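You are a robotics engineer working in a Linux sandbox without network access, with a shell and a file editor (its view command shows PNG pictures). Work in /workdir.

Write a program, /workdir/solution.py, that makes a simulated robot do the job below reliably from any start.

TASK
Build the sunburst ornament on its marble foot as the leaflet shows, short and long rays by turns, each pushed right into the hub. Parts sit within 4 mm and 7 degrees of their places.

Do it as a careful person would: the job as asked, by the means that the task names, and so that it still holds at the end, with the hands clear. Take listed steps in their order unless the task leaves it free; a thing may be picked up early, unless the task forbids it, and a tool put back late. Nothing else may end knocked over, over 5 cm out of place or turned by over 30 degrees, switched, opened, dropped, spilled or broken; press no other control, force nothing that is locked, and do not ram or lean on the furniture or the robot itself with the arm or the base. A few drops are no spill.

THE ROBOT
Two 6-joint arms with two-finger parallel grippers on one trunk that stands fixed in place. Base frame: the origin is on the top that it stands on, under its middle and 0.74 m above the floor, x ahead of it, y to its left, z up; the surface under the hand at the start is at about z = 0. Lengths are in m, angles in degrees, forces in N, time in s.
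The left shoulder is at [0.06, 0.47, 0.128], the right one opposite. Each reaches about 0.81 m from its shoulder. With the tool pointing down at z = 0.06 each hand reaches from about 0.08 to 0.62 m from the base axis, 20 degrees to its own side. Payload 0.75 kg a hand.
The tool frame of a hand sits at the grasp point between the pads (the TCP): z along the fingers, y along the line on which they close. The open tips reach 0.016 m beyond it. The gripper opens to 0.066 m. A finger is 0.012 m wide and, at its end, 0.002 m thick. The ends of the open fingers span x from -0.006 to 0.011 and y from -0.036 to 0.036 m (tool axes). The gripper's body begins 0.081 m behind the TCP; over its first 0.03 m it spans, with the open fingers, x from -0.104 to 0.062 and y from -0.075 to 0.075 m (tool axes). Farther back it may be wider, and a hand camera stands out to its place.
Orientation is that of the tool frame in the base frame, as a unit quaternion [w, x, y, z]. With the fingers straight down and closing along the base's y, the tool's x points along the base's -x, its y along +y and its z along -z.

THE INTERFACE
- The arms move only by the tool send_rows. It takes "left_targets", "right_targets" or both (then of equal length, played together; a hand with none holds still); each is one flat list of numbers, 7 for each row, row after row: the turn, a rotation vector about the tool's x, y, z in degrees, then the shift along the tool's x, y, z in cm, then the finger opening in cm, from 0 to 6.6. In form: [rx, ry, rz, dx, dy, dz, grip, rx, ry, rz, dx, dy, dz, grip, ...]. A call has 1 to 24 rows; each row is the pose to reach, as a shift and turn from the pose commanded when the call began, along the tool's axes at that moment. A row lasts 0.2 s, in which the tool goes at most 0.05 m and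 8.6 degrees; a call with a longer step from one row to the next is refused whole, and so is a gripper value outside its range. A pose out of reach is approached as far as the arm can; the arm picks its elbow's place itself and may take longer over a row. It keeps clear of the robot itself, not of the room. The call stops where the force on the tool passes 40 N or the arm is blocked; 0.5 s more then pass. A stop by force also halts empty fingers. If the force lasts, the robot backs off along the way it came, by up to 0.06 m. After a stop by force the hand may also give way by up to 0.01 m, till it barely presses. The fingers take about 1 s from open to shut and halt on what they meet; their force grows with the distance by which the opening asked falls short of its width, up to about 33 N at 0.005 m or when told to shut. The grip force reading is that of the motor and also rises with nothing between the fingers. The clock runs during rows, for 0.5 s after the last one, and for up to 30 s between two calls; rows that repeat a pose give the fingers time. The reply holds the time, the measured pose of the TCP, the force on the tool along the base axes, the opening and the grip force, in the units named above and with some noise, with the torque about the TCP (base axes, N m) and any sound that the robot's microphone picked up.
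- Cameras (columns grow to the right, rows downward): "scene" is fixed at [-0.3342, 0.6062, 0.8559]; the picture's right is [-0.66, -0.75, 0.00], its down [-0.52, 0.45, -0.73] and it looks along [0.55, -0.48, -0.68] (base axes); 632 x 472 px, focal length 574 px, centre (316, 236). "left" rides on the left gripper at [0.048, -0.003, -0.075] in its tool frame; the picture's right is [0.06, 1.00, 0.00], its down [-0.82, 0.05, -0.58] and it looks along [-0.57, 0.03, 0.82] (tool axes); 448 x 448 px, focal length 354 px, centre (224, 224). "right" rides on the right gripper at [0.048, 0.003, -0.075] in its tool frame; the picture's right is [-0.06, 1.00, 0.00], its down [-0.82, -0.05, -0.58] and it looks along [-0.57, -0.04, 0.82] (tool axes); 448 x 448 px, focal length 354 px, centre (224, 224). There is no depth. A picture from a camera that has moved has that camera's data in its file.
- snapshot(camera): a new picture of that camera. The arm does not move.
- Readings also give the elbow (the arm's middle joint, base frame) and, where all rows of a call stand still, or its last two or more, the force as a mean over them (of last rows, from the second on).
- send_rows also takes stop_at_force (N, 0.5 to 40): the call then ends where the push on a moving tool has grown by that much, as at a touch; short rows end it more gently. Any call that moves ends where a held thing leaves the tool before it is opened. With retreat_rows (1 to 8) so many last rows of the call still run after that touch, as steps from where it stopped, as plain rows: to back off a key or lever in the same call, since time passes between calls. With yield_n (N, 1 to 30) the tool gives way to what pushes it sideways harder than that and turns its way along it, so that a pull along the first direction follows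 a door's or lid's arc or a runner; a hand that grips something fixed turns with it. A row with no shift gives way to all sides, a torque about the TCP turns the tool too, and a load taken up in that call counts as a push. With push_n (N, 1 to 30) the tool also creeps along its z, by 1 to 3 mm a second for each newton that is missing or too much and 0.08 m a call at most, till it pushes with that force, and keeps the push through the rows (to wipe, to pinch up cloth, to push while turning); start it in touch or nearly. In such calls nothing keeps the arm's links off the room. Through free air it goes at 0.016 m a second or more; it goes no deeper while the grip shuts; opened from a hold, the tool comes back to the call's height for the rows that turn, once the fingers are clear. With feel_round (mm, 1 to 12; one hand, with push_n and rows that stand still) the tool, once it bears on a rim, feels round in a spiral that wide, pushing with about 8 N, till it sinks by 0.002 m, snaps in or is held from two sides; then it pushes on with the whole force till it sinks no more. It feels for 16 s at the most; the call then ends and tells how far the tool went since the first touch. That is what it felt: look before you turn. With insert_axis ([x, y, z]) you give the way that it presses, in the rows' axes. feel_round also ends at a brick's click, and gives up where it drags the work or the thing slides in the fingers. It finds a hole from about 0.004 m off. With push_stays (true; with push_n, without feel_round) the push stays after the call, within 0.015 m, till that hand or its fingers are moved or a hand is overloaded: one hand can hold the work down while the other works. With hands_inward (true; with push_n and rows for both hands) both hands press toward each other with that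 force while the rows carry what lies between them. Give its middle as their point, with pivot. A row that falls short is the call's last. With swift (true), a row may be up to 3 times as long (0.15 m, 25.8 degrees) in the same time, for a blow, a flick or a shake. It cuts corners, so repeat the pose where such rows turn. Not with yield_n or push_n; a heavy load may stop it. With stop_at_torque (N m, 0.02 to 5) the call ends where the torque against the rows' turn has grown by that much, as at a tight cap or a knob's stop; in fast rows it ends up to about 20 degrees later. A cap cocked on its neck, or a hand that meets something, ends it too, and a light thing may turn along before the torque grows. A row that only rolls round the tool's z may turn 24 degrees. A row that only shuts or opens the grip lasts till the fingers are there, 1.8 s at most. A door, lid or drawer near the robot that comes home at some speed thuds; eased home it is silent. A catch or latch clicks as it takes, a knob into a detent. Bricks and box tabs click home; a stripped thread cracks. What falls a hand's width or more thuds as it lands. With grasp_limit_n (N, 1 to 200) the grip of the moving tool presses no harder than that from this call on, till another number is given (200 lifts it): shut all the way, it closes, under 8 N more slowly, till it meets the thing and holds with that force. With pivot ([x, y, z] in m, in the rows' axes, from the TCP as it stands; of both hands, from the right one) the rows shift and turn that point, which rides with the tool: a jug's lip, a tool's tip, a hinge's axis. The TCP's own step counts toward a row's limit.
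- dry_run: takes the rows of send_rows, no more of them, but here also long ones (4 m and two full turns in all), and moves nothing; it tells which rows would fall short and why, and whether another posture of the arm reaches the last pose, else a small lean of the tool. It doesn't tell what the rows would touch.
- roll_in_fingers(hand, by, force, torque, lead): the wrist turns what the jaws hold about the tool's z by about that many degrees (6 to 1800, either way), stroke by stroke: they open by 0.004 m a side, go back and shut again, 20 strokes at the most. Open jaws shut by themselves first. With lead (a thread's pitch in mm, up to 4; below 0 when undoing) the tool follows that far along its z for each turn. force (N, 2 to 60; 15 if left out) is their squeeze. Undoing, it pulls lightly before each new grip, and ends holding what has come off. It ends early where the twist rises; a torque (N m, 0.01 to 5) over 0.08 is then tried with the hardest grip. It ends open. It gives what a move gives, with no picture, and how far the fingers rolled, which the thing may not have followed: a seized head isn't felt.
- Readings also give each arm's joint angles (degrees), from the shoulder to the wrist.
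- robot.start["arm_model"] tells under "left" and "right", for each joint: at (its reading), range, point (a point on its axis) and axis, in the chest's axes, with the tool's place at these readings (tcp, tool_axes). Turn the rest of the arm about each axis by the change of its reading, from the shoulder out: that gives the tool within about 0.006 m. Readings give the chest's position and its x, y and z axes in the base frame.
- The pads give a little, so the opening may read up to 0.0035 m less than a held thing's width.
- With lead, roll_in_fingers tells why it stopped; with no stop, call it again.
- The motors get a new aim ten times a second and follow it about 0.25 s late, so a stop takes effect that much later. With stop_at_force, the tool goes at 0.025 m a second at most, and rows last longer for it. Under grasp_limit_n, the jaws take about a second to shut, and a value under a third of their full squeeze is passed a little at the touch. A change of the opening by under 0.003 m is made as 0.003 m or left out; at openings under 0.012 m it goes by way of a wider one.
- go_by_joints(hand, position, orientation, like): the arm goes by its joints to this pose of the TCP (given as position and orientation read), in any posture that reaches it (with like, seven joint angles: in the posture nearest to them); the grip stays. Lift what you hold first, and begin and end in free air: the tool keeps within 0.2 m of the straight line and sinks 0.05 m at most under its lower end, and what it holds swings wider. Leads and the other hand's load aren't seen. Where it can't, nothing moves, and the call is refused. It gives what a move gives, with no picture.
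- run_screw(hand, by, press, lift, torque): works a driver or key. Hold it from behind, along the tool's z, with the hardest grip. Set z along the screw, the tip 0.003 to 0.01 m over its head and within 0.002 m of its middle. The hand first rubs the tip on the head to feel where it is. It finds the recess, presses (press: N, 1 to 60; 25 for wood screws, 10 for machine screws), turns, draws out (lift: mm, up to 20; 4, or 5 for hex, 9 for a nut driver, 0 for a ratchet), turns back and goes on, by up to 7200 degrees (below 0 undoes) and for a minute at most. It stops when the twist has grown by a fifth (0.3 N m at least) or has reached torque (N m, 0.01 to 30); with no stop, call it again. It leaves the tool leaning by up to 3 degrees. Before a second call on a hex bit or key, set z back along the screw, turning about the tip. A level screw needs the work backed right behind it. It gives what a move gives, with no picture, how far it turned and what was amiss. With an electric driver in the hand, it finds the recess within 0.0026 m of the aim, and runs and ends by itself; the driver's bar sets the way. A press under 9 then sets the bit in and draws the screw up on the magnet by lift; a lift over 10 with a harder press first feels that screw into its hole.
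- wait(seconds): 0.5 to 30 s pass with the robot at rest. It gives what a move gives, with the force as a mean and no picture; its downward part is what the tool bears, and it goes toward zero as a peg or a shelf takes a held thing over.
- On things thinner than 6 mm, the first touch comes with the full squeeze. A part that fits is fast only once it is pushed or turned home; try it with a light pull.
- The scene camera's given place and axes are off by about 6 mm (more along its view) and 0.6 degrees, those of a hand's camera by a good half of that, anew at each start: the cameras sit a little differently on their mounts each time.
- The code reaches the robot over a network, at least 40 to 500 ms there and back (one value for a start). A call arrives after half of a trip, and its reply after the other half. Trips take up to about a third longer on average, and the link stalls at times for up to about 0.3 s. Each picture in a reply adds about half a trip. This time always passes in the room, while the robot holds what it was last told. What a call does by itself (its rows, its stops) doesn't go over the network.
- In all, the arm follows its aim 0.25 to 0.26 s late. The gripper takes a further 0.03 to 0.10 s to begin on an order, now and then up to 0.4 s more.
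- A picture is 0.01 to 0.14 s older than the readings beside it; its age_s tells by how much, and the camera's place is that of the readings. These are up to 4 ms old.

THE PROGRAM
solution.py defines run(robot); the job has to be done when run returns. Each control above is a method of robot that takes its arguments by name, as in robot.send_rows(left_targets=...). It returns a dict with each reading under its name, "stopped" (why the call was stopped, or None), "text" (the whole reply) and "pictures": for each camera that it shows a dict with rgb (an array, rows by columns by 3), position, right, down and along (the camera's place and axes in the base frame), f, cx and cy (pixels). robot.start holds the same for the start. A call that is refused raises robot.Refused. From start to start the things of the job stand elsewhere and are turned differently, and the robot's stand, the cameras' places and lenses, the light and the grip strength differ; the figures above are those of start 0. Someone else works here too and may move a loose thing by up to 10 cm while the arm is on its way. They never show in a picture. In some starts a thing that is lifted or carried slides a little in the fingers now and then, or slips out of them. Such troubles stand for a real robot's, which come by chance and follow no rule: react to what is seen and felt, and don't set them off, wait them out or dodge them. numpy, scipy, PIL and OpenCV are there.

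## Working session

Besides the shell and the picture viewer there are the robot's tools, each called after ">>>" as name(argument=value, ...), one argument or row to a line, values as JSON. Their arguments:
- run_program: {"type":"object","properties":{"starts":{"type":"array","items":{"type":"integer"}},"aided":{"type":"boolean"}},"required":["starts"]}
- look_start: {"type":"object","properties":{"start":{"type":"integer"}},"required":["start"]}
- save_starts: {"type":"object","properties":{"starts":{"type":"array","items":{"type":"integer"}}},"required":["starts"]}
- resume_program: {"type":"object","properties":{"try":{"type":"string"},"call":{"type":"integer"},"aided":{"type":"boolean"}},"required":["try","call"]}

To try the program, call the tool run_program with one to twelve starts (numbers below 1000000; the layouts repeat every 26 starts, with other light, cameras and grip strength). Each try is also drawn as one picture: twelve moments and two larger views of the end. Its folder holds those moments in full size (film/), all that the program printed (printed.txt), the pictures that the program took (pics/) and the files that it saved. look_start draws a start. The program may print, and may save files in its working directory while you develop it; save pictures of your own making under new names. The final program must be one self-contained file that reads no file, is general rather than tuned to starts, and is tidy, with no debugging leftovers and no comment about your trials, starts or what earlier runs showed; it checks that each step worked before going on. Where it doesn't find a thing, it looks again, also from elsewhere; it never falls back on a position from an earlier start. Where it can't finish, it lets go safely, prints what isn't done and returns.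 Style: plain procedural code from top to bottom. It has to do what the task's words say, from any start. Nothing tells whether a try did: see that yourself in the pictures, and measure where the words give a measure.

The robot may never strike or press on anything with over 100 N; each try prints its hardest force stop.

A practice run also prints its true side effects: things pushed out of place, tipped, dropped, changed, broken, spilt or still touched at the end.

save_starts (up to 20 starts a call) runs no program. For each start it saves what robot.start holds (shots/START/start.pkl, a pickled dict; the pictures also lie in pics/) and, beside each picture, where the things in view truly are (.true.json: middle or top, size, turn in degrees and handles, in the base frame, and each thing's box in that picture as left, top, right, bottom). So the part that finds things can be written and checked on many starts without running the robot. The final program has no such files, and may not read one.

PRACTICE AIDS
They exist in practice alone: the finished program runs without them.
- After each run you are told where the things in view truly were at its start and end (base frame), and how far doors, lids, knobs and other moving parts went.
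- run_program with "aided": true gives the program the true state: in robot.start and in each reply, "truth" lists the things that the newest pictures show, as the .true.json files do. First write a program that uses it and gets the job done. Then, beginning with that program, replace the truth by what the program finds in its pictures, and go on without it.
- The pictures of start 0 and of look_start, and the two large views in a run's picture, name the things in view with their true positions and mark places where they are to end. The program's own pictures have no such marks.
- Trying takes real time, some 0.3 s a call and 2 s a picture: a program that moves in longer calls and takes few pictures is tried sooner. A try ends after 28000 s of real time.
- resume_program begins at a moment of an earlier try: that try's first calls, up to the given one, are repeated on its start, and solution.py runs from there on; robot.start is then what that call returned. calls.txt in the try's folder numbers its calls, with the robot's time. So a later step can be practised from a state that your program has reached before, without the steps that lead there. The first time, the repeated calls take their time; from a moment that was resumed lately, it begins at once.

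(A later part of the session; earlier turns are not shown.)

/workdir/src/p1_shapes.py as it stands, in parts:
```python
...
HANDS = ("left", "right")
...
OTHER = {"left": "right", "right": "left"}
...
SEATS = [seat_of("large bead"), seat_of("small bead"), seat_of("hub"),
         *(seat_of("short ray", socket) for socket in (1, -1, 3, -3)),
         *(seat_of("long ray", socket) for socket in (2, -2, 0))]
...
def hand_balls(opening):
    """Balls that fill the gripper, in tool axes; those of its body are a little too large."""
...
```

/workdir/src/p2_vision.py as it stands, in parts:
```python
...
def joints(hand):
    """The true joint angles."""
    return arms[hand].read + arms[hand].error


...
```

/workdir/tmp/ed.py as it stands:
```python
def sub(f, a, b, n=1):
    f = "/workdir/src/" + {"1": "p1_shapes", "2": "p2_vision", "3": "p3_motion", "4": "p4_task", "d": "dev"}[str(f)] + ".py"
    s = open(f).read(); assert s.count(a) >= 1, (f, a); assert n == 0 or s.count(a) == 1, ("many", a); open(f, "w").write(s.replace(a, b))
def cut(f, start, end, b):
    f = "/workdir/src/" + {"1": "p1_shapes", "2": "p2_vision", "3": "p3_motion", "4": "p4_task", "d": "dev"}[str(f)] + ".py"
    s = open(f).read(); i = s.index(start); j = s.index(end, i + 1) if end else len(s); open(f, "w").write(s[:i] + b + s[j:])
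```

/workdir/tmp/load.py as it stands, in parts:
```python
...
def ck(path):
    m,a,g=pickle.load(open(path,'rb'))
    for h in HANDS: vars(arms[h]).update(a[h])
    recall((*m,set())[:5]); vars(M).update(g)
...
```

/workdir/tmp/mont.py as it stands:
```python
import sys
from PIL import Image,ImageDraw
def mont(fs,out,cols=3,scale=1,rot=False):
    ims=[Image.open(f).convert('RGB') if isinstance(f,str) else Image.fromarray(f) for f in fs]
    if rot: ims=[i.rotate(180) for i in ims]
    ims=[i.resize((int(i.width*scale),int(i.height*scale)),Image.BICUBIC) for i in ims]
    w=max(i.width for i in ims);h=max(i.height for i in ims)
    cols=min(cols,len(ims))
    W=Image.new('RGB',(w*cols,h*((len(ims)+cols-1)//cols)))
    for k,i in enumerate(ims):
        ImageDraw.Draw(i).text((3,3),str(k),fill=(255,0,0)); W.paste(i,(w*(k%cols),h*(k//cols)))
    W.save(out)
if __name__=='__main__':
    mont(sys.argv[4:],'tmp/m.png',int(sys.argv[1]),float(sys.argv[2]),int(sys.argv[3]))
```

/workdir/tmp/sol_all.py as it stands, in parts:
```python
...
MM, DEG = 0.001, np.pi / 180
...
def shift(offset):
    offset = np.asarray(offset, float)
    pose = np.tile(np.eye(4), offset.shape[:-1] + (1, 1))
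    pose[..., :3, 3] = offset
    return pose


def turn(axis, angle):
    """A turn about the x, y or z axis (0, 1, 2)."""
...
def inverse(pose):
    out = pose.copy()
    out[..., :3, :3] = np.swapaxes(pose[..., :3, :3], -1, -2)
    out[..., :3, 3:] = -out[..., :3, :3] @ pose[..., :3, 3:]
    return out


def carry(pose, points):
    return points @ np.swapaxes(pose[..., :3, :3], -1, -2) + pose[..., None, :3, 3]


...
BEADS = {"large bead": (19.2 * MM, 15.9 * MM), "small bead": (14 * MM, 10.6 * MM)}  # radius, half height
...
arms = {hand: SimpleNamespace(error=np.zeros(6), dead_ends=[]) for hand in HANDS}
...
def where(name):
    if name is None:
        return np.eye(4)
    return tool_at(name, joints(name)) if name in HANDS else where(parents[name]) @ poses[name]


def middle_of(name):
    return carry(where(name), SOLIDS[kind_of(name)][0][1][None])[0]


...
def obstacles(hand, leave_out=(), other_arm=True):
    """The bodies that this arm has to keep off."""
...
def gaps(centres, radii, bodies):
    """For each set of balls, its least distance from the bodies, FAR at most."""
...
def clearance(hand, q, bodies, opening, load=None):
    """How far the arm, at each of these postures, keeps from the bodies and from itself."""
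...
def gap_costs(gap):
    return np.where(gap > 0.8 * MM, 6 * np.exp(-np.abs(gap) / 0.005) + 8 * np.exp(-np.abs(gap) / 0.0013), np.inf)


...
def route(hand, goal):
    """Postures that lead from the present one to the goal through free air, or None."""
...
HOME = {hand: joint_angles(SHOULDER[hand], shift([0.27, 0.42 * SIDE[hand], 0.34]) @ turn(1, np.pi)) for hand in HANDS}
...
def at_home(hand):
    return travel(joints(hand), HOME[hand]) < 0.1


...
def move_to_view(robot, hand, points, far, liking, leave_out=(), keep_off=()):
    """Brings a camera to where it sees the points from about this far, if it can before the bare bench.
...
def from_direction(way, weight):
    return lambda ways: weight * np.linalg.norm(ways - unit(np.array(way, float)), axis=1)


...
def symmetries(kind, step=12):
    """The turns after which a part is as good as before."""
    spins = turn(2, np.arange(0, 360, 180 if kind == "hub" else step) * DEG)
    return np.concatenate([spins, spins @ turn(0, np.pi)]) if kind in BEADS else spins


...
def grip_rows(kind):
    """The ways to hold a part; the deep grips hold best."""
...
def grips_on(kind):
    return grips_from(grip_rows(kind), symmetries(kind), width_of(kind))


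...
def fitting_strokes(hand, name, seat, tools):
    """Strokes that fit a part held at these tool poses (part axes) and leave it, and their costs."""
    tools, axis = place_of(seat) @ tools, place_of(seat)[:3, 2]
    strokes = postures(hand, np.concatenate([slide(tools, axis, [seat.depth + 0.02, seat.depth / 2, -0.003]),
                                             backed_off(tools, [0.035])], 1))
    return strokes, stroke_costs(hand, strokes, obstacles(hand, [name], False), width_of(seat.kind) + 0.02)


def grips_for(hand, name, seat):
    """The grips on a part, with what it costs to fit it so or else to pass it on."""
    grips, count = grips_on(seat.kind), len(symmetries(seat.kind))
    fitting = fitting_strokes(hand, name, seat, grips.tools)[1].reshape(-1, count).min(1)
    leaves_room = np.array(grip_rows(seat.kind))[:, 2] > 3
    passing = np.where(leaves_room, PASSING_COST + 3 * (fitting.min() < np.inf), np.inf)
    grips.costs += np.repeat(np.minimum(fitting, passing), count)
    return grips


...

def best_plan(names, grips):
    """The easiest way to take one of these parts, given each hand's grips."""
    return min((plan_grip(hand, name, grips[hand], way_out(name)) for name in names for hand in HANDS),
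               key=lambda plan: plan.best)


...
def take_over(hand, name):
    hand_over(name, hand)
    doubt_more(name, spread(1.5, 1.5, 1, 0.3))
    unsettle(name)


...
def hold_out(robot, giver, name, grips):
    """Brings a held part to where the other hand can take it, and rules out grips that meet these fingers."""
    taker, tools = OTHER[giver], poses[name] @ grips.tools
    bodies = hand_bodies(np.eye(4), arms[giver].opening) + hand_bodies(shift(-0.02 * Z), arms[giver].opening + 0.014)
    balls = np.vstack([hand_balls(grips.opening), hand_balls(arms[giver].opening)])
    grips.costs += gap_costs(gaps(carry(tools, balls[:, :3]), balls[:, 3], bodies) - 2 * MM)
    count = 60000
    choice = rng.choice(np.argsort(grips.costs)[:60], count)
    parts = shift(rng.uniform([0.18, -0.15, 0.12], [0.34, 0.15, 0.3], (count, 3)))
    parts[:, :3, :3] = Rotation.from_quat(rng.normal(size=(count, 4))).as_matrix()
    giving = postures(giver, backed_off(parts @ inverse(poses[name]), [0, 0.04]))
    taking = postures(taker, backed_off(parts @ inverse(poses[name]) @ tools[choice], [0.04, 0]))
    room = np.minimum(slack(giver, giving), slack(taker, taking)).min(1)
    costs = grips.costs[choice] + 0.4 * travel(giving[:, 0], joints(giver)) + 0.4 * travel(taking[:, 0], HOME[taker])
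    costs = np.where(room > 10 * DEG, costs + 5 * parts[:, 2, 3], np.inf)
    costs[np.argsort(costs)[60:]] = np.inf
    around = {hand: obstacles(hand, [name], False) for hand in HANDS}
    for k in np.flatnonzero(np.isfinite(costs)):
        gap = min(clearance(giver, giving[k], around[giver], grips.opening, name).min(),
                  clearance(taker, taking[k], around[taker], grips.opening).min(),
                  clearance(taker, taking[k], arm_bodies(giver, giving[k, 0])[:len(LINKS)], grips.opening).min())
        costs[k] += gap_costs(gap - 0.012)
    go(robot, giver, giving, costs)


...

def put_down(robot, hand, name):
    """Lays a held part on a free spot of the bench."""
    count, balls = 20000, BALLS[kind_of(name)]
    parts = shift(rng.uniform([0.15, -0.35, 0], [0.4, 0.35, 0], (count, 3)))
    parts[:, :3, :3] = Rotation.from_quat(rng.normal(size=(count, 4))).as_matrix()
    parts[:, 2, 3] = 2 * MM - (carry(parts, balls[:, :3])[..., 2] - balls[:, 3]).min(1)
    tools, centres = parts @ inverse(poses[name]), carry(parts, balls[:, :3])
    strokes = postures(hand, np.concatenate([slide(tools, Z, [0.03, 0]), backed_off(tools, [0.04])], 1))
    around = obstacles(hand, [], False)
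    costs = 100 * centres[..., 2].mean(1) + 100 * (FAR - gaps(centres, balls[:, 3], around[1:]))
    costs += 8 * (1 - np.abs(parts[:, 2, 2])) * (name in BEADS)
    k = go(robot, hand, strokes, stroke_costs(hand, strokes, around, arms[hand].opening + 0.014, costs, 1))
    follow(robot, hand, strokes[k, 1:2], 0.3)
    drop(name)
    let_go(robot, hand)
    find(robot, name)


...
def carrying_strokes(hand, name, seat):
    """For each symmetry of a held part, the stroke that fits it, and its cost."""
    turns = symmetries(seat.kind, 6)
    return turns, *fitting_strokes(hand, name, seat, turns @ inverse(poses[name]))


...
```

```bash
cd /workdir; grep -v "^\[[0-9]* t[0-9]* r[0-9]*\] pic" runs/040_start100/dev.txt | cut -c1-200 | sed -n 1,110p
```

```text
[8 t14 r13] go move_to_view left [-66. -17.  95.  11. 110.  63.] cost 1.5 best 1.5 of 38
[11 t19 r22] go move_to_view left [-56. -25. 115.  -6.  66. 106.] cost 1.6 best 1.6 of 46
[16 t34 r37] go move_to_view left [ -48.  -13.   62.   -6.  113. -113.] cost 2.2 best 2.2 of 22
[19 t40 r49] go move_to_view left [-28.   4.  98. -48. 108. -85.] cost 1.0 best 1.0 of 107
[23 t47 r60] go move_to_view right [ 23. -24. 103.  39. 111.  68.] cost 1.1 best 1.1 of 112
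[26 t50 r65] go move_to_view right [31.  4. 97. 60. 91. 81.] cost 0.6 best 0.6 of 149
[30 t58 r74] go move_to_view right [ 73. -26. 117. -11.  79. -36.] cost 1.0 best 1.0 of 144
[31 t58 r85]    foot on None [140.65   2.04   0.32] rot [ -0.07  -0.17 -90.21]
[31 t58 r85]    hub holder on None [185.51 189.69  -0.08] rot [ -0.03  -0.   -64.02]
[31 t58 r85]    ray holder on None [  30.53 -231.06    0.15] rot [   0.02    0.   -109.95]
[31 t58 r85]    leaflet on None [436.06 213.7   -0.05] rot [ -0.     0.01 -85.7 ]
[31 t58 r85]    large bead on None [ -2.91 273.97  15.73] rot [  -0.     -0.   -174.09]
[31 t58 r85]    small bead on None [-33.27  86.52  10.68] rot [  -0.02   -0.   -161.35]
[31 t58 r85]    hub on hub holder [-0.04  0.03 62.28] rot [ 0.32 -0.14 -0.  ]
[31 t58 r85]    short ray 0 on ray holder [-66.01 -26.08   8.93] rot [-0.37  0.13 -0.03]
[31 t58 r85]    short ray 1 on ray holder [-22.15 -25.98   8.79] rot [0.16 0.28 0.01]
[31 t58 r85]    short ray 2 on ray holder [ 22.06 -26.02   8.79] rot [0.19 0.07 0.  ]
[31 t58 r85]    short ray 3 on ray holder [ 66.05 -26.04   8.79] rot [0.17 0.19 0.02]
[31 t58 r85]    long ray 0 on ray holder [-44.17  25.96   8.81] rot [ 1.65  2.14 -0.02]
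[31 t58 r85]    long ray 1 on ray holder [ 0.09 25.79  8.81] rot [ 2.15 -0.07 -0.01]
[31 t58 r85]    long ray 2 on ray holder [44.11 26.14  8.77] rot [-1.61  0.78 -0.05]
[31 t58 r85]    left [-1.26 -0.17 -0.01  4.28  0.48 -3.58] +- [0.32 0.28 0.17 0.07 0.09 0.35] cam [-1.32  1.53 -6.33] rot [-0.1  -0.21 -0.01]
[31 t58 r85]    right [-0.44  0.28 -0.37  0.42  3.09 -2.09] +- [0.34 0.36 0.35 0.21 0.14 0.37] cam [1.58 0.68 6.36] rot [-0.13  0.16 -0.11]
[31 t58 r85] CHECKPOINT survey
[31 t58 r112] PICK large bead left skew 0
[32 t69 r119] grip left 54 -> 54.0 mm 0.2 N
[33 t69 r120] dry: left hand would fall short: row 13, 14, 15 (row 13: the arm would meet the robot's body; short by 0.019 m and 0.0 degrees; no clear posture reaches the last pose from here; it does 
[36 t78 r129] go approach left [-58.   6. 141. -41.  77. 154.] cost 5.6 best 5.5 of 82
[38 t82 r144] creep 1 calls; miss [-0.22  1.1  -1.04] rot [-0.06  0.48  0.27]
[40 t84 r149] grip left 0 -> 37.4 mm 33.1 N
[42 t86 r158]   in hand pad [ 0.45 -0.03 -0.19] lean -54 roll -0 w 37.4
[42 t86 r158] INSERT large bead left
[44 t91 r167]    mouth [-2.05 -1.34 87.29] (entry 73) tilt 0.5 +-0.90 F [1.0, -1.5, 3.6] off [ 0.04 -0.31 -0.65  0.25  0.17 -0.46] w 37.4
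[44 t91 r167] go engage left [-62.  10. 109. -65.  53. 102.] cost 3.2 best 3.2 of 17
[46 t94 r171] go move_to_view right [ 71. -10. 122.  23.  32. -73.] cost 3.7 best 3.7 of 80
[48 t94 r191]    seen  [-1.66 -1.85 86.29] tilt 0.9 +-0.35
[49 t99 r196]    mouth [-0.41 -0.22 71.7 ] (entry 73) tilt 0.3 +-0.35 F [0.8, -1.4, 3.9] off [ 0.08 -0.38 -0.21  0.04  0.28 -0.4 ] w 37.4
[50 t100 r198]    mouth [-1.9   1.35 73.44] (entry 73) tilt 0.2 +-0.36 F [1.3, 0.0, 5.3] off [-0.23 -0.05 -0.35 -0.06  0.07 -0.29] w 37.4
[51 t102 r200]    mouth [ 0.11 -1.18 76.65] (entry 73) tilt 0.3 +-0.35 F [1.1, -0.1, 4.4] off [ 0.06  0.04 -0.05  0.23 -0.13  0.02] w 37.4
[52 t104 r201]    mouth [ 0.15 -1.27 74.53] (entry 73) tilt 0.1 +-0.35 F [0.4, -0.2, 4.5] off [ 0.17 -0.15 -0.06  0.06  0.08 -0.08] w 37.4
[52 t104 r201] creep 4 calls; miss [ 0.69 -0.95  1.56] rot [ 0.15  0.07 -0.01]
[54 t104 r214]    seen  [ 0.52 -1.51 74.54] tilt 0.7 +-0.34
[55 t108 r218]    mouth [-1.46  1.04 74.89] (entry 73) tilt 0.4 +-0.34 F [-0.5, 1.4, 2.6] off [-0.16  0.02 -0.11 -0.33 -0.03  0.43] w 37.4
[56 t110 r220]    mouth [-0.18  0.77 76.17] (entry 73) tilt 0.2 +-0.34 F [0.1, 0.5, 3.9] off [-0.07 -0.03  0.2  -0.35 -0.14  0.32] w 37.4
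[57 t112 r223]    mouth [ 0.73  0.85 76.86] (entry 73) tilt 0.3 +-0.34 F [1.4, -0.6, 3.8] off [-0.1  -0.1   0.28 -0.02 -0.21 -0.25] w 37.4
[58 t114 r225]    mouth [-0.11 -1.9  76.26] (entry 73) tilt 0.1 +-0.33 F [1.9, 0.1, 4.6] off [ 0.2   0.17 -0.27  0.27  0.16 -0.09] w 37.4
[58 t114 r225] creep 4 calls; miss [-0.85 -1.58  0.7 ] rot [ 0.01 -0.13 -0.03]
[60 t114 r242]    seen  [-0.11 -1.84 76.26] tilt 0.1 +-0.29
[61 t118 r246]    mouth [-0.64  0.04 75.84] (entry 73) tilt 0.1 +-0.29 F [1.2, 0.4, 3.6] off [ 0.    0.2  -0.33  0.16  0.28 -0.19] w 37.4
[61 t118 r246] creep 1 calls; miss [ 0.45 -0.37 -0.33] rot [-0.23  0.    0.  ]
[63 t118 r263]    seen  [-0.48 -0.04 75.81] tilt 0.2 +-0.31
[64 t123 r267]    mouth [-0.3   0.05 64.  ] (entry 73) tilt 0.4 +-0.31 F [-3.8, 4.5, 2.0] off [-0.   -0.35 -0.03 -0.04  0.05 -0.02] w 37.4
[65 t123 r270]    seen  [-0.22 -0.05 63.97] tilt 0.4 +-0.29
[66 t125 r272]    mouth [ 0.25 -0.12 54.74] (entry 73) tilt 0.2 +-0.29 F [0.5, 2.3, 5.3] off [-0.01  0.04  0.38 -0.45 -0.38  0.59] w 37.4
[67 t127 r275]    mouth [ 0.04 -0.13 43.15] (entry 73) tilt 0.1 +-0.29 F [0.8, -0.9, 4.8] off [-0.05  0.    0.24 -0.24 -0.38  0.08] w 37.4
[68 t128 r277]    mouth [ 0.21 -0.22 31.5 ] (entry 73) tilt 0.2 +-0.29 F [1.1, 0.1, 3.8] off [-0.07 -0.13  0.24 -0.1  -0.42 -0.01] w 37.4
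[69 t130 r279]    mouth [ 0.24 -0.33 19.49] (entry 73) tilt 0.3 +-0.29 F [0.6, 3.4, 5.8] off [-0.08 -0.29  0.24 -0.01 -0.45 -0.07] w 37.4
[70 t131 r280]    mouth [-0.02 -0.24  8.79] (entry 73) tilt 0.3 +-0.30 F [-0.5, 4.6, 5.5] off [-0.   -0.16  0.33 -0.54 -0.3   0.57] w 37.4
[71 t132 r283]    mouth [ 0.38 -0.23  0.59] (entry 73) tilt 0.2 +-0.30 F [-0.6, 8.4, 11.4] off [-0.05  0.08  0.54 -0.86 -0.63  0.89] w 37.4
[72 t132 r288]    seen  [ 0.26 -0.42  0.71] tilt 0.6 +-0.36
[73 t136 r290] grip left 67 -> 65.9 mm 0.1 N
[76 t137 r312]    seen  [ 0.41 -0.18  0.55] tilt 0.2 +-0.27
[76 t137 r312] FITTED large bead 0 [ 0.41 -0.18  0.55] True hub [-0.03  0.04 62.5 ] rot [ 0.32 -0.05 -0.06]
[76 t137 r312] CHECKPOINT fitted large bead
[76 t137 r643] ROOM ['small bead'] 18 False 305s
[76 t137 r643] RAKE small bead
[76 t137 r646] PICK long ray 0 left skew 0
[77 t169 r663] grip left 29 -> 28.9 mm 0.1 N
[80 t178 r674] go approach left [-72.  43.  67. -76.  57. 100.] cost 7.8 best 7.8 of 47
[84 t187 r688] creep 3 calls; miss [ 1.08 -0.02  1.03] rot [ 0.11 -0.02  0.14]
[86 t191 r697] creep 1 calls; miss [ 0.27 -0.23  1.07] rot [-0.02  0.18  0.13]
[88 t194 r703] grip left 0 -> 11.5 mm 32.5 N
[90 t196 r712]   in hand pad [  3.45  -1.9  101.02] lean -69 roll 1 w 11.5
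[90 t196 r712] INSERT long ray 0 left
[90 t196 r750] TROUBLE Failed('the left arm finds no way there') lost set()
[90 t196 r750] CHECKPOINT recovered
[90 t196 r750] STOW long ray 0
[90 t196 r750] INSERT long ray 0 left
[92 t210 r763]    mouth [-0.28  2.35 39.9 ] (entry 20) tilt 0.3 +-4.85 F [7.7, -23.8, -3.6] off [-0.17 -0.19  0.37 -0.2  -0.2  -0.08] w 11.5
[92 t210 r763] go engage left [-75.  45.  58. -74.  56.  94.] cost 2.5 best 2.5 of 3
[94 t214 r768] go move_to_view right [ 27.  10. 146.  55.  86. -43.] cost 4.0 best 4.0 of 19
[96 t214 r784]    seen  [ 1.04  2.46 40.72] tilt 0.8 +-0.31
[97 t220 r790]    mouth [ 0.25  1.3  24.19] (entry 20) tilt 0.1 +-0.31 F [1.8, -1.6, 3.6] off [-0.09 -0.18  0.63 -0.38 -0.29  0.35] w 11.1
[98 t223 r792]    mouth [-0.27  1.08 23.54] (entry 20) tilt 0.3 +-0.31 F [-0.2, 1.5, 3.1] off [ 0.02  0.19 -0.11 -0.27  0.31  0.15] w 11.1
[99 t225 r794]    mouth [-0.22 -0.52 24.56] (entry 20) tilt 0.3 +-0.31 F [1.5, -1.1, 3.4] off [-0.08  0.09 -0.03  0.21 -0.28 -0.05] w 11.1
[99 t225 r794] creep 3 calls; miss [-1.47 -0.56 -0.53] rot [ 0.17 -0.24 -0.04]
[101 t225 r810]    seen  [-0.35 -0.43 24.55] tilt 0.3 +-0.25
[102 t230 r814]    mouth [-0.82  0.67 13.26] (entry 20) tilt 0.0 +-0.25 F [-0.1, 3.4, 3.3] off [-0.11 -0.05 -0.03 -0.02 -0.15 -0.11] w 11.1
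[103 t230 r819]    seen  [-0.76  0.66 13.27] tilt 0.0 +-0.24
[104 t232 r822]    mouth [-0.17  0.58  5.38] (entry 20) tilt 0.2 +-0.23 F [1.2, -2.1, 3.8] off [-0.13 -0.14  0.11  0.18 -0.31 -0.31] w 11.1
[105 t234 r824]    mouth [0.92 0.44 0.27] (entry 20) tilt 0.5 +-0.23 F [0.7, -0.7, 5.1] off [-0.09 -0.08  0.38  0.21 -0.14  0.44] w 11.5
[106 t234 r830]    seen  [0.6  0.56 0.06] tilt 0.3 +-0.47
[107 t236 r832] grip left 41 -> 41.4 mm 0.0 N
[110 t238 r850]    seen  [0.91 1.28 0.42] tilt 5.3 +-0.35
[110 t238 r1199] ROOM ['small bead'] 18 False 331s
[110 t238 r1199] RAKE small bead
[110 t238 r1209] PICK long ray 2 right skew 0
[111 t270 r1231] grip right 29 -> 28.9 mm 0.2 N
[114 t277 r1238] go approach right [  60.  -27.  136.   28.   86. -125.] cost 9.1 best 9.1 of 245
[116 t280 r1245] creep 1 calls; miss [ 0.24  0.16 -0.33] rot [ 0.02  0.37 -0.36]
[118 t283 r1253] grip right 0 -> 11.5 mm 33.1 N
[120 t285 r1260]   in hand pad [ 0.27 -0.62 99.18] lean -29 roll 0 w 11.5
[120 t285 r1260] PASS long ray 2 right
[125 t314 r1314] go hold_out right [ 59.  -4. 128. 110.  32. -92.] cost 9.8 best 9.8 of 35
[127 t316 r1322] grip left 29 -> 28.5 mm 0.0 N
[129 t321 r1328] go approach left [-48.   9. 105. -65.  65.  68.] cost 9.1 best 9.1 of 131
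[132 t326 r1341] creep 2 calls; miss [-0.02  1.07 -1.24] rot [ 0.01 -0.16  0.17]
[134 t330 r1352] grip left 0 -> 4.4 mm 32.7 N
[135 t331 r1355] grip right 41 -> 41.4 mm 0.0 N
[138 t333 r1366]   in hand pad [-0.1  -0.16 50.27] lean -88 roll -0 w 4.4
```

```bash
cd /workdir/tmp; cat > mem.py <<'E'
from load import *
import tracemalloc, resource
print('rss0', resource.getrusage(0).ru_maxrss/1e3)
ck('../runs/040_start87/ck0031.pkl')
for a in arms.values(): a.dead_ends=[]
class Stop(Exception): pass
def fake_go(*a,**k): raise Stop
M.go=fake_go
def meas(label,f):
    tracemalloc.start(); t=time.time()
    try: r=f()
    except Stop: r=None
    print(label, f'{tracemalloc.get_traced_memory()[1]/1e6:.0f} MB {time.time()-t:.1f}s', flush=True); tracemalloc.stop(); return r
seat=SEATS[0]; name='large bead'
g={h:meas('grips_for',lambda:grips_for(h,name,seat)) for h in HANDS}
print(len(g['left'].tools), len(hand_balls(0.05)))
plan=meas('best_plan',lambda:best_plan([name],g))
k=plan.costs.argmin()
a=arms[plan.hand]; a.read=plan.strokes[k,2]-a.error; a.opening=0.036
take_over(plan.hand,name)
meas('hold_out',lambda:hold_out(None,plan.hand,name,g[OTHER[plan.hand]]))
meas('put_down',lambda:put_down(None,plan.hand,name))
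meas('route',lambda:route(plan.hand,HOME[plan.hand]))
meas('view',lambda:move_to_view(None,OTHER[plan.hand],np.array([[0.14,0,0.1]]),0.2,from_direction(Z,2)))
print('rss', resource.getrusage(0).ru_maxrss/1e3)
E
python3 mem.py; cd ..; sed -n 260,404p src/p1_shapes.py
```

```text
rss0 90.156
grips_for 53 MB 5.4s
grips_for 53 MB 1.4s
16740 123
best_plan 54 MB 1.1s
hold_out 853 MB 74.5s
put_down 49 MB 0.4s
route 12 MB 0.3s
view 5 MB 0.8s
rss 966.844
        for side in (-1, 1):
            flat = ring(np.sqrt(radius ** 2 - half ** 2), side * half, step, 0.8)
            rows.append(flat[(flat[:, :3] @ eye > radius ** 2) | (side * eye[2] > half)])
        if abs(eye[2]) > half + 0.15 * far:
            rows.append(ring(BORE, np.sign(eye[2]) * half, 0.6 * step))
    elif kind == "hub":
        upright = turn(0, 90 * DEG)
        rim = moved(upright, spun_outline(eye @ upright[:3, :3], HUB_PROFILE, step, 0.15))
        rows = [rim[rim[:, 2] > 3 * MM - HUB_FLAT]]
        if abs(eye[1]) > 0.3 * np.linalg.norm(eye):
            rows.append(moved(upright, ring(HUB_GLASS, -np.sign(eye[1]) * (HUB_HALF + 0.2 * MM), step)))
        for socket in turn(1, np.arange(-3, 4) * SOCKET_PITCH):
            if unit(eye - HUB_RADIUS * socket[:3, 2]) @ socket[:3, 2] > 0.55:
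                rows.append(moved(socket, ring(SOCKET_RADIUS, HUB_RADIUS - MM, 0.7 * step)))
    else:
        rows = [spun_outline(eye, HEAD_PROFILE + [0, RAY_LENGTH[kind]], step),
                spun_outline(eye, shaft_profile(kind), step, 0)]
    rows = np.vstack(rows)
    return rows[rows[:, 6] > 0]


def width_of(kind):
    return 2 * (BEADS[kind][0] if kind in BEADS else HUB_HALF if kind == "hub" else HEAD_PROFILE[1, 0])


def mouth_of(kind):
    """The point of a part that meets the post or the socket first."""
    return -Z * (BEADS[kind][1] if kind in BEADS else HUB_FLAT if kind == "hub" else 0)


def seat_of(kind, socket=0):
    """Where a part belongs: the thing that bears it, its pose there, and how far it slides in."""
    large, small = (2 * BEADS[bead][1] for bead in BEADS)
    if kind in RAY_LENGTH:
        bearer, depth = "hub", SOCKET_DEPTH
        pose = turn(1, socket * SOCKET_PITCH) @ shift((HUB_RADIUS - SOCKET_DEPTH) * Z)
    else:
        bottom = FOOT_TOP + {"large bead": 0, "small bead": large, "hub": large + small}[kind]
        bearer, depth, pose = "foot", POST_TOP - bottom, shift(bottom * Z - mouth_of(kind))
    return SimpleNamespace(kind=kind, socket=socket, bearer=bearer, pose=pose, depth=depth, play=1)


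def slot_of(kind, pose):
    """Where a part stands on its holder, in the same form."""
    bearer, depth = ("hub holder", 16 * MM) if kind == "hub" else ("ray holder", 20 * MM)
    return SimpleNamespace(kind=kind, socket=0, bearer=bearer, pose=pose, depth=depth, play=1)


# The leaflet's steps, in order. Sockets count from the hub's top.
SEATS = [seat_of("large bead"), seat_of("small bead"), seat_of("hub"),
         *(seat_of("short ray", socket) for socket in (1, -1, 3, -3)),
         *(seat_of("long ray", socket) for socket in (2, -2, 0))]
SLOTS = {"hub": slot_of("hub", shift(62.5 * MM * Z)),
         **{f"{kind} {k}": slot_of(kind, shift(np.array([x, y, 8.8]) * MM))
            for kind, xs, y in (("short ray", (-66, -22, 22, 66), -26), ("long ray", (-44, 0, 44), 26))
            for k, x in enumerate(xs)}}


def bead_profile(radius, half):
    return [(np.sqrt(radius ** 2 - z ** 2), z) for z in np.linspace(-half, half, 5)]


def hub_points():
    points = carry(turn(0, 90 * DEG), spun(HUB_PROFILE[1:-1], 24))
    return np.maximum(points, [-1, -1, -HUB_FLAT])


SOLIDS = {
    "foot": [solid(corners(*FOOT_BOX)), solid(corners(POST_BOX[0], POST_BOX[1] + 1.4 * MM * Z))],
    "hub holder": [solid(corners(*BLOCKS["hub holder"])), solid(corners([-0.004, -0.003, 0], [0.004, 0.003, 0.038]))],
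    "ray holder": [solid(corners(*BLOCKS["ray holder"]))],
    "leaflet": [solid(np.vstack([LEAFLET_FACE, LEAFLET_FACE[:2] * [1, -1, 1]]))],
    "hub": [solid(hub_points())],
    **{kind: [solid(spun(bead_profile(*BEADS[kind])))] for kind in BEADS},
    **{kind: [solid(spun(HEAD_PROFILE[:-1] + [0, length], 8)), solid(spun(shaft_profile(kind)[1:], 8))]
       for kind, length in RAY_LENGTH.items()},
}
BALLS = {
    "hub": np.vstack([balls_along(0.033 * out, -0.033 * out, HUB_HALF + MM)
                      for out in turn(1, np.arange(8) * np.pi / 8)[:, :3, 0]]),
    **{kind: np.array([[0, 0, 0, BEADS[kind][0]]]) for kind in BEADS},
    **{kind: np.vstack([balls_along(0.004 * Z, (length - HEAD_LENGTH) * Z, 0.004),
                        balls_along((length - 0.022) * Z, (length - 0.007) * Z, 0.007)])
       for kind, length in RAY_LENGTH.items()},
    **{kind: np.vstack([balls_along(*corners(*box)[[a, b]] * [1, 1, 0] + 0.016 * Z, 0.008)
                        for a, b in ((0, 2), (2, 6), (6, 4), (4, 0))]) for kind, box in BLOCKS.items()},
}


# ---------------------------------------------------------------- the robot's shape

WIDE_OPEN = 66 * MM
PAD_X = 3 * MM  # the fingers' middle lies this far along the tool's x
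PAD = np.array([PAD_X, 0, 9 * MM])
FINGER_LEVELS = np.array([[17, 4.8, 1.5], [-48, 29, 21], [-72, 21, 22]]) * MM  # z, half width, thickness
HAND_BOXES = np.array([[[-20, -76, -98], [38, 76, -72]], [[-38, -20, -135], [16, 20, -85]],
                       [[-115, -23, -138], [-60, 23, -94]], [[-62, -15, -133], [-38, 15, -112]]]) * MM
CAMERA_BALL = np.array([[55, 0, -82, 12]]) * MM
CAMERA_BOX = np.array([[40, -12, -94], [67, 12, -70]]) * MM
HAND_BODIES = [solid(corners(*box)) for box in (*HAND_BOXES, CAMERA_BOX)]
LINKS = [(1, (0, 0, 0), (0, 0, 0.3), 0.04), (2, (0, 0, 0), (0.3, 0, 0), 0.04),  # joint, from, to, radius
         (4, (-0.02, 0, 0), (0.085, 0, 0), 0.04)]


def finger_points(opening, side):
    return np.array([[PAD_X + across * half, side * (opening / 2 + out * thick), z]
                     for z, half, thick in FINGER_LEVELS for across in (-1, 1) for out in (0, 1)])


@lru_cache(8)
def hand_balls(opening):
    """Balls that fill the gripper, in tool axes; those of its body are a little too large."""
    rows = [CAMERA_BALL + [0, 0, 0, 2 * MM], balls_along([-0.011, 0, -0.115], [0, 0, -0.2], 0.034)]
    rows += [balls_along([x, -0.066, -0.085], [x, 0.066, -0.085], 0.018) for x in (-0.009, 0.009, 0.027)]
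    rows += [balls_along([-0.098, y, -0.111], [-0.05, y, -0.125], 0.022) for y in (-0.008, 0.008)]
    for z in np.array([15.5, 13, 10, 6, 1, -5, -13, -23, -35, -48, -62]) * MM:
        half, thick = (np.interp(-z, -FINGER_LEVELS[:, 0], FINGER_LEVELS[:, k]) for k in (1, 2))
        radius = max(0.58 * thick, 1.6 * MM)
        for y in np.array([-1, 1]) * (opening + thick) / 2:
            count = int(np.ceil(min(half / radius, 3))) + 1
            rows.append([[PAD_X + x, y, z, radius] for x in np.linspace(-1, 1, count) * (half - 0.8 * radius)])
    return np.vstack(rows)


def rod(start, end, radius):
    length = np.linalg.norm(np.subtract(end, start))
    pose = aimed(np.array(start), np.subtract(end, start), np.array([0.3, 0.9, 0.1]))
    sides = [[np.cos(a), np.sin(a), 0, -0.95 * radius] for a in np.arange(8) * np.pi / 4]
    planes = np.array(sides + [[0, 0, -1, 0], [0, 0, 1, -length]])
    return placed(pose, (planes, length / 2 * Z, np.hypot(length / 2, radius)))


def fixtures():
    """The bench top, the mast between the arms and the arms' bases."""
    bodies = [solid(corners([-1, -1, -0.1], [1, 1, -0.003])), rod([0, 0, 0], [0, 0, 0.1], 0.052),
              rod([-0.01, 0, 0.1], [-0.15, 0, 0.6], 0.03)]
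    for hand in HANDS:
        ground = shift(SHOULDER[hand][:3, 3] * [1, 1, 0])
        plate = np.vstack([spun([(0.11, 0), (0.11, 0.02), (0.062, 0.08)]),
                           corners([-0.2, -0.055, 0], [0, 0.055, 0.06])])
        bodies += [placed(ground, solid(plate)), placed(ground, solid(spun([(0.075, 0), (0.075, 0.16)])))]
    return bodies


FIXTURES = fixtures()
```

```bash
cd /workdir/tmp; python3 - <<'E'
from ed import *
sub(4,'''    grips.costs += gap_costs(gaps(carry(tools, balls[:, :3]), balls[:, 3], bodies) - 2 * MM)
    count = 60000
''','''    for batch in np.array_split(np.flatnonzero(np.isfinite(grips.costs)), 100):
        grips.costs[batch] += gap_costs(gaps(carry(tools[batch], balls[:, :3]), balls[:, 3], bodies) - 2 * MM)
    count = 50000
''')
E
python3 mem.py; cat > rk.py <<'E'
from load import *
ck(sys.argv[1])
for a in arms.values(): a.dead_ends=[]
bead='small bead'; middle=middle_of(bead); print(middle, where('foot')[:3,3], where('hub holder')[:3,3], where('ray holder')[:3,3])
g=grips_on('long ray'); cnt=len(symmetries('long ray')); rows=np.array(grip_rows('long ray'))
for b in (-15,0,15,30,45,60):
  for tilt in (10,22,30):
    forward = turn(2, b * DEG * np.sign(middle[1]))
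    mouth = shift(middle + BEADS[bead][1] * Z) @ forward @ turn(1, tilt * DEG)
    bore = SimpleNamespace(kind="long ray", bearer=bead, depth=13 * MM, play=2, pose=inverse(where(bead)) @ mouth @ shift(-13 * MM * Z))
    out=[]
    for h in HANDS:
        c=fitting_strokes(h,'long ray 0',bore,g.tools)[1].reshape(-1,cnt).min(1)
        k=(c+g.costs[::cnt]).argmin(); out.append(f'{h} n {np.isfinite(c).sum():3d} min {c.min():.1f} best {rows[k]} {c[k]:.1f}')
    print(b,tilt,*out)
E
python3 rk.py ../runs/040_start100/ck0076.pkl
```

```text
rss0 90.256
grips_for 53 MB 3.9s
grips_for 53 MB 1.2s
16740 123
best_plan 54 MB 0.8s
hold_out 86 MB 10.5s
put_down 49 MB 0.4s
route 12 MB 0.4s
view 5 MB 1.3s
rss 191.86
[-0.033  0.086  0.011] [0.141 0.002 0.   ] [ 0.185  0.189 -0.   ] [ 0.031 -0.231  0.   ]
-15 10 left n  32 min 0.8 best [  0.  99.   2.   0. -70.   1.] 1.7 right n   0 min inf best [   0.    99.     2.     0.  -120.     1.5] inf
-15 22 left n  45 min 0.9 best [  0.    101.      8.      0.    -50.      1.205] 1.9 right n   0 min inf best [   0.    99.     2.     0.  -120.     1.5] inf
-15 30 left n  55 min 0.5 best [  0.    101.      8.      0.    -50.      1.205] 1.1 right n   0 min inf best [   0.    99.     2.     0.  -120.     1.5] inf
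0 10 left n  36 min 0.7 best [  0.     99.      2.      0.    -60.      0.669] 1.5 right n   0 min inf best [   0.    99.     2.     0.  -120.     1.5] inf
0 22 left n  41 min 0.3 best [  0.     99.      2.      0.    -50.      0.405] 1.0 right n   2 min 11.9 best [  0.    101.      8.      0.    -60.      1.469] 13.1
0 30 left n  53 min 0.2 best [  0.     99.      2.      0.    -40.      0.207] 0.6 right n   3 min 6.9 best [  0.    105.      8.      0.    -40.      2.207] 6.9
15 10 left n  36 min 0.5 best [  0.     99.      2.      0.    -60.      0.669] 1.0 right n   0 min inf best [   0.    99.     2.     0.  -120.     1.5] inf
15 22 left n  44 min 0.1 best [  0.     99.      2.      0.    -50.      0.405] 0.3 right n   1 min 11.7 best [  0.  101.    8.    0.  -70.    1.8] 11.7
15 30 left n  45 min 0.1 best [  0.     99.      2.      0.    -40.      0.207] 0.2 right n   1 min 7.9 best [  0.    105.      8.      0.    -50.      2.405] 7.9
30 10 left n  31 min 0.4 best [  0.     99.      2.      0.    -60.      0.669] 0.8 right n   0 min inf best [   0.    99.     2.     0.  -120.     1.5] inf
30 22 left n  36 min 0.1 best [  0.     99.      2.      0.    -50.      0.405] 0.2 right n   1 min 13.1 best [  0.  100.   12.5   0.  -70.    3.5] 13.1
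30 30 left n  37 min 0.1 best [  0.     99.      2.      0.    -40.      0.207] 0.1 right n   3 min 8.7 best [  0. 105.   8.   0. -70.   3.] 8.7
45 10 left n  30 min 0.4 best [  0.     99.      2.      0.    -60.      0.669] 0.9 right n   0 min inf best [   0.    99.     2.     0.  -120.     1.5] inf
45 22 left n  35 min 0.1 best [  0.     99.      2.      0.    -50.      0.405] 0.2 right n   0 min inf best [   0.    99.     2.     0.  -120.     1.5] inf
45 30 left n  32 min 0.1 best [  0.     99.      2.      0.    -40.      0.207] 0.2 right n   0 min inf best [   0.    99.     2.     0.  -120.     1.5] inf
60 10 left n  33 min 0.4 best [  0.  99.   2.   0. -70.   1.] 0.6 right n   0 min inf best [   0.    99.     2.     0.  -120.     1.5] inf
60 22 left n  30 min 0.2 best [  0.     99.      2.      0.    -50.      0.405] 0.4 right n   0 min inf best [   0.    99.     2.     0.  -120.     1.5] inf
60 30 left n  23 min 0.2 best [  0.     99.      2.      0.    -40.      0.207] 0.5 right n   0 min inf best [   0.    99.     2.     0.  -120.     1.5] inf
```

```bash
cd /workdir; grep -v "^\[[0-9]* t[0-9]* r[0-9]*\] pic" runs/040_start100/dev.txt | grep -E "RAKE|PICK|PASS|TROUBLE|STOW|PUTDOWN|in hand|INSERT|ROOM|go (engage|approach)" | cut -c1-170 | sed -n 10,70p; ls runs | grep -E "start(22|48|74|100)$"; grep -hE "RAKE|raked|PICK long|PASS long|in hand|go engage|ROOM|DRAG" runs/*start74/dev.txt | head -24 | cut -c1-170
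```

```text
[90 t196 r712]   in hand pad [  3.45  -1.9  101.02] lean -69 roll 1 w 11.5
[90 t196 r712] INSERT long ray 0 left
[90 t196 r750] TROUBLE Failed('the left arm finds no way there') lost set()
[90 t196 r750] STOW long ray 0
[90 t196 r750] INSERT long ray 0 left
[92 t210 r763] go engage left [-75.  45.  58. -74.  56.  94.] cost 2.5 best 2.5 of 3
[110 t238 r1199] ROOM ['small bead'] 18 False 331s
[110 t238 r1199] RAKE small bead
[110 t238 r1209] PICK long ray 2 right skew 0
[114 t277 r1238] go approach right [  60.  -27.  136.   28.   86. -125.] cost 9.1 best 9.1 of 245
[120 t285 r1260]   in hand pad [ 0.27 -0.62 99.18] lean -29 roll 0 w 11.5
[120 t285 r1260] PASS long ray 2 right
[129 t321 r1328] go approach left [-48.   9. 105. -65.  65.  68.] cost 9.1 best 9.1 of 131
[138 t333 r1366]   in hand pad [-0.1  -0.16 50.27] lean -88 roll -0 w 4.4
[138 t333 r1366] PASS long ray 2 left
[144 t352 r1406] go approach right [ 37.  11.  84.  43.  77. -25.] cost 9.0 best 9.0 of 770
[156 t370 r1457]   in hand pad [-0.07 -0.18 95.49] lean -20 roll 0 w 11.5
[156 t370 r1457] INSERT long ray 2 right
[156 t370 r1457] TROUBLE Failed('the right arm finds no way there') lost set()
[156 t370 r1457] STOW long ray 2
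[156 t370 r1457] PUTDOWN long ray 2 right
[167 t397 r1702] ROOM ['small bead'] 18 False 198s
[167 t397 r1702] RAKE small bead
[167 t397 r1706] PICK long ray 1 right skew 0
[172 t442 r1738] go approach right [  60.  -13.  128.   33.   87. -127.] cost 9.3 best 9.3 of 307
[179 t452 r1761]   in hand pad [ 0.26 -1.24 98.25] lean -39 roll -0 w 11.5
[179 t452 r1761] PASS long ray 1 right
[185 t470 r1793] go approach left [-36.  14.  91. -52.  86. -82.] cost 9.0 best 9.0 of 163
[194 t482 r1827]   in hand pad [ 3.67  1.41 49.98] lean 100 roll 0 w 4.1
[194 t482 r1827] PASS long ray 1 left
[202 t508 r1873] go approach right [33. -1. 98. 41. 77.  5.] cost 8.8 best 8.8 of 1051
[211 t519 r1897]   in hand pad [ -0.09   0.08 100.75] lean -10 roll -0 w 11.5
[211 t519 r1897] INSERT long ray 1 right
[211 t519 r1897] TROUBLE Failed('the right arm finds no way there') lost set()
[211 t519 r1897] STOW long ray 1
[211 t519 r1897] PUTDOWN long ray 1 right
[222 t545 r2118] ROOM ['small bead'] 18 False 187s
[222 t545 r2118] RAKE small bead
[222 t545 r2119] PICK long ray 0 right skew 0
[226 t583 r2141] go approach right [ 61. -22. 134.  38.  67. -96.] cost 9.3 best 9.3 of 399
[233 t593 r2159]   in hand pad [-0.56 -1.4  99.44] lean -40 roll 1 w 11.5
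[233 t593 r2159] PASS long ray 0 right
[240 t615 r2191] go approach left [-56.  19.  86. -46.  48.  29.] cost 9.1 best 9.1 of 85
[248 t625 r2216]   in hand pad [-2.5   1.35 50.76] lean -110 roll -0 w 4.4
[248 t625 r2216] PASS long ray 0 left
[255 t643 r2253] go approach right [ 15.   5. 100.  46.  81.  25.] cost 8.8 best 8.8 of 889
[263 t655 r2284]   in hand pad [ 0.21 -0.03 99.65] lean -20 roll 0 w 11.5
[263 t655 r2284] INSERT long ray 0 right
[263 t655 r2284] TROUBLE Failed('the right arm finds no way there') lost set()
[263 t655 r2284] STOW long ray 0
[263 t655 r2284] INSERT long ray 0 right
[266 t671 r2314] go engage right [ 74. -16. 123.  21.  75. -97.] cost 2.6 best 2.6 of 9
[287 t715 r2528] ROOM ['small bead'] 18 False 119s
[287 t715 r2528] RAKE small bead
[287 t715 r2529] PICK long ray 0 right skew 0
[294 t769 r2567] go approach right [  54.  -22.  137.   43.   70. -106.] cost 9.0 best 9.0 of 441
[300 t778 r2581]   in hand pad [-0.29 -0.85 99.89] lean -40 roll -0 w 11.5
[300 t778 r2581] PASS long ray 0 right
[307 t797 r2607] go approach left [-47.  21.  89. -69.  85. -79.] cost 9.0 best 9.0 of 152
[315 t808 r2628]   in hand pad [ 4.16 -2.25 51.24] lean 110 roll 0 w 4.4
[315 t808 r2628] PASS long ray 0 left
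024_start22
025_start22
026_start22
027_start22
030_start48
031_start74
040_start100
[38 t76 r84]   in hand pad [ 0.06 -0.15 -0.92] lean 42 roll 1 w 36.5
[40 t82 r90] go engage left [-64.  13.  99. -46.  59. -91.] cost 4.6 best 4.6 of 14
[62 t115 r204] ROOM ['small bead'] 18 True 56s
[62 t115 r204] DRAG hub holder left [35.95 17.54 -0.02] turn 0 cost 1.6 open 34 at [ 3.63  0.11 81.37]
[78 t178 r321] ROOM ['small bead'] 18 False 59s
[78 t178 r321] RAKE small bead
[78 t178 r322] PICK long ray 0 left skew 0
[91 t236 r369]   in hand pad [-0.43  0.27 99.13] lean -73 roll 0 w 11.8
[93 t245 r381] go engage left [-66.  31. 111. -77. 106. 148.] cost 2.1 best 1.1 of 3
[119 t296 r447] go engage left [-75.  45.  59. -76.  57.  95.] cost 1.9 best 1.9 of 4
[148 t359 r538]   raked [22.03 98.46 10.6 ] rot [  -0.     -0.   -178.73]
[148 t359 r538] CHECKPOINT raked
[169 t403 r585]   in hand pad [-0.37 -0.09 -0.81] lean -18 roll 0 w 26.2
[172 t412 r597] go engage left [-73.  23.  76. -18.  81.  92.] cost 2.3 best 2.3 of 22
[204 t468 r668]   in hand pad [1.29 0.02 8.9 ] lean 40 roll -0 w 17.6
[207 t477 r676] go engage left [ -77.   -1.  110.  -15.   33. -157.] cost 3.9 best 3.9 of 1
[230 t516 r744] DRAG hub holder left [-34.85 -15.93  -0.  ] turn 0 cost 2.0 open 24 at [ 0.  3. 45.]
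[254 t573 r802]   in hand pad [ 0.01 -0.16 63.37] lean -50 roll -0 w 11.5
[256 t577 r808] go engage right [  55.    9.   94.   59.   88. -132.] cost 0.2 best 0.2 of 19
[292 t642 r902]   in hand pad [ 0.57 -0.51 63.87] lean -70 roll -0 w 11.8
[295 t655 r915] go engage right [ 62.  29.  63.  58.  90. -69.] cost 0.7 best 0.7 of 10
[311 t680 r974] ROOM ['short ray 2', 'short ray 3'] 16.549773603762514 True 14s
[311 t680 r974] DRAG ray holder right [ 75.16 -27.41   0.13] turn 0 cost 1.3 open 29 at [ 0.11 27.09 60.9 ]
[336 t744 r1034]   in hand pad [ 1.72 -2.78 55.11] lean 18 roll -1 w 9.6
```

```bash
cd /workdir/tmp; cat > rk2.py <<'E'
from load import *
ck('../runs/040_start100/ck0090.pkl')
print([ (p/DEG).round() for p in arms['left'].dead_ends])
for a in arms.values(): a.dead_ends=[]
bead='small bead'; middle=middle_of(bead)
forward = turn(2, 15 * DEG * np.sign(middle[1]))
mouth = shift(middle + BEADS[bead][1] * Z) @ forward @ turn(1, 22 * DEG)
bore = SimpleNamespace(kind="long ray", bearer=bead, depth=13 * MM, play=2, pose=inverse(where(bead)) @ mouth @ shift(-13 * MM * Z))
name='long ray 0'; hand='left'
turns,strokes,costs=carrying_strokes(hand,name,bore)
ks=np.argsort(costs)[:np.isfinite(costs).sum()]
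print(joints(hand)/DEG, joints('right')/DEG, at_home('right'))
bodies=obstacles(hand)
for k in ks:
    t=time.time(); r=route(hand,strokes[k,0]); print(k,costs[k],(strokes[k,0]/DEG).round(), 'gaps', clearance(hand,np.array([joints(hand),strokes[k,0]]),bodies,arms[hand].opening,name)*1000, None if r is None else len(r), f'{time.time()-t:.1f}s')
r=route(hand,HOME[hand]); print('home',r if r is None else r/DEG)
keep=arms[hand].read; arms[hand].read=HOME[hand]-arms[hand].error
for k in ks:
    t=time.time(); r=route(hand,strokes[k,0]); print(k, None if r is None else len(r), f'{time.time()-t:.1f}s')
E
python3 rk2.py; cd ..; grep -n "def likely_spot" -A32 src/p2_vision.py
```

```text
[array([ -69.,    8.,  146., -114.,   76.,  144.]), array([-67.,  28., 112., -76., 103., 147.])]
[-75.811  45.866  56.818 -70.962  55.601  90.604] [ 13.54  -23.076  90.169  -0.315 112.371  13.483] True
40 1.3814368881072918 [ -69.    8.  146. -114.   76.  144.] gaps [11.801 18.255] 3 2.8s
41 1.4525296810719555 [ -71.    5.  149. -121.   72.  144.] gaps [11.801 18.255] 3 3.9s
32 1.744993662722591 [-67.  28. 112. -76. 103. 147.] gaps [11.801 14.189] None 4.6s
home [[-13.392 -22.996  91.022   0.    111.974 -13.392]]
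40 1 0.0s
41 1 0.0s
32 1 0.0s
572:def likely_spot(picture, name):
573-    """The place and turn on the bench at which the picture looks most like this thing, and how much."""
574-    kind, tints = kind_of(name), unexplained(picture, name)
575-    step, rest = 0.005 if kind in BEADS else 0.004 if kind in RAY_LENGTH else 0.016, rests(kind)[0]
576-    xs, yaws = np.arange(-0.14, 0.55, step), np.arange(-170, 190 * (kind in PARTS), 360 if kind in BEADS else 12) * DEG
577-    if kind == "leaflet":
578-        xs, yaws = np.arange(0.24, 0.62, step), np.arange(-125, -45, 7) * DEG
579-    places = np.stack(np.meshgrid(xs, np.arange(-0.6, 0.62, step), rest[2, 3]), -1).reshape(-1, 3)
580-    to_camera = inverse(where(picture.hand + " camera"))
581-    places = places[in_frame(picture, pixels(picture, carry(to_camera, places)), -60)]
582-    if name in poses and kind not in PARTS:
583-        places = places[np.linalg.norm(places - where(name)[:3, 3], axis=1) < 0.16]
584-    if kind in RAY_LENGTH:
585-        above = tints_at(picture, tints, places[:, None] + np.outer([3, 12, 21, 31], Z) * MM)
586-        places = places[(above == BRASS).any(1) & (np.linalg.norm(carry(to_camera, places), axis=1) < 0.45)]
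587-    else:
588-        places = places[~np.isin(tints_at(picture, tints, places), [TABLE] + [UNSEEN] * (kind in BEADS))]
589-    if len(places) == 0:
590-        return np.eye(4), 0
591-    tries = np.array([(x, y, yaw) for x, y, _ in places for yaw in yaws])
592-    for scale in (0.5, 0.25, 0.12, 0):
593-        spots = shift(tries * [1, 1, 0]) @ turn(2, tries[:, 2])
594-        spots = lying(kind, spots) if kind in RAY_LENGTH else spots
595-        scores = likeness(picture, tints, kind, spots @ rest) - 0.25 * np.abs(spots[:, 2, 2]) * (kind in RAY_LENGTH)
596-        leaders = tries[np.argsort(-scores)[:10]]
597-        tries = (leaders + scale * rng.normal(size=(60, len(leaders), 3)) * [step, step, 0.2]).reshape(-1, 3)
598-    return spots[scores.argmax()], scores.max()
599-
600-
601-def rest_on_bench(name, height):
602-    """Learns that a thing stands upright at this height."""
603-    pose = where(name)
604-    rows = np.kron(np.eye(2), pose[:3, :3]) @ leverage(name)
```

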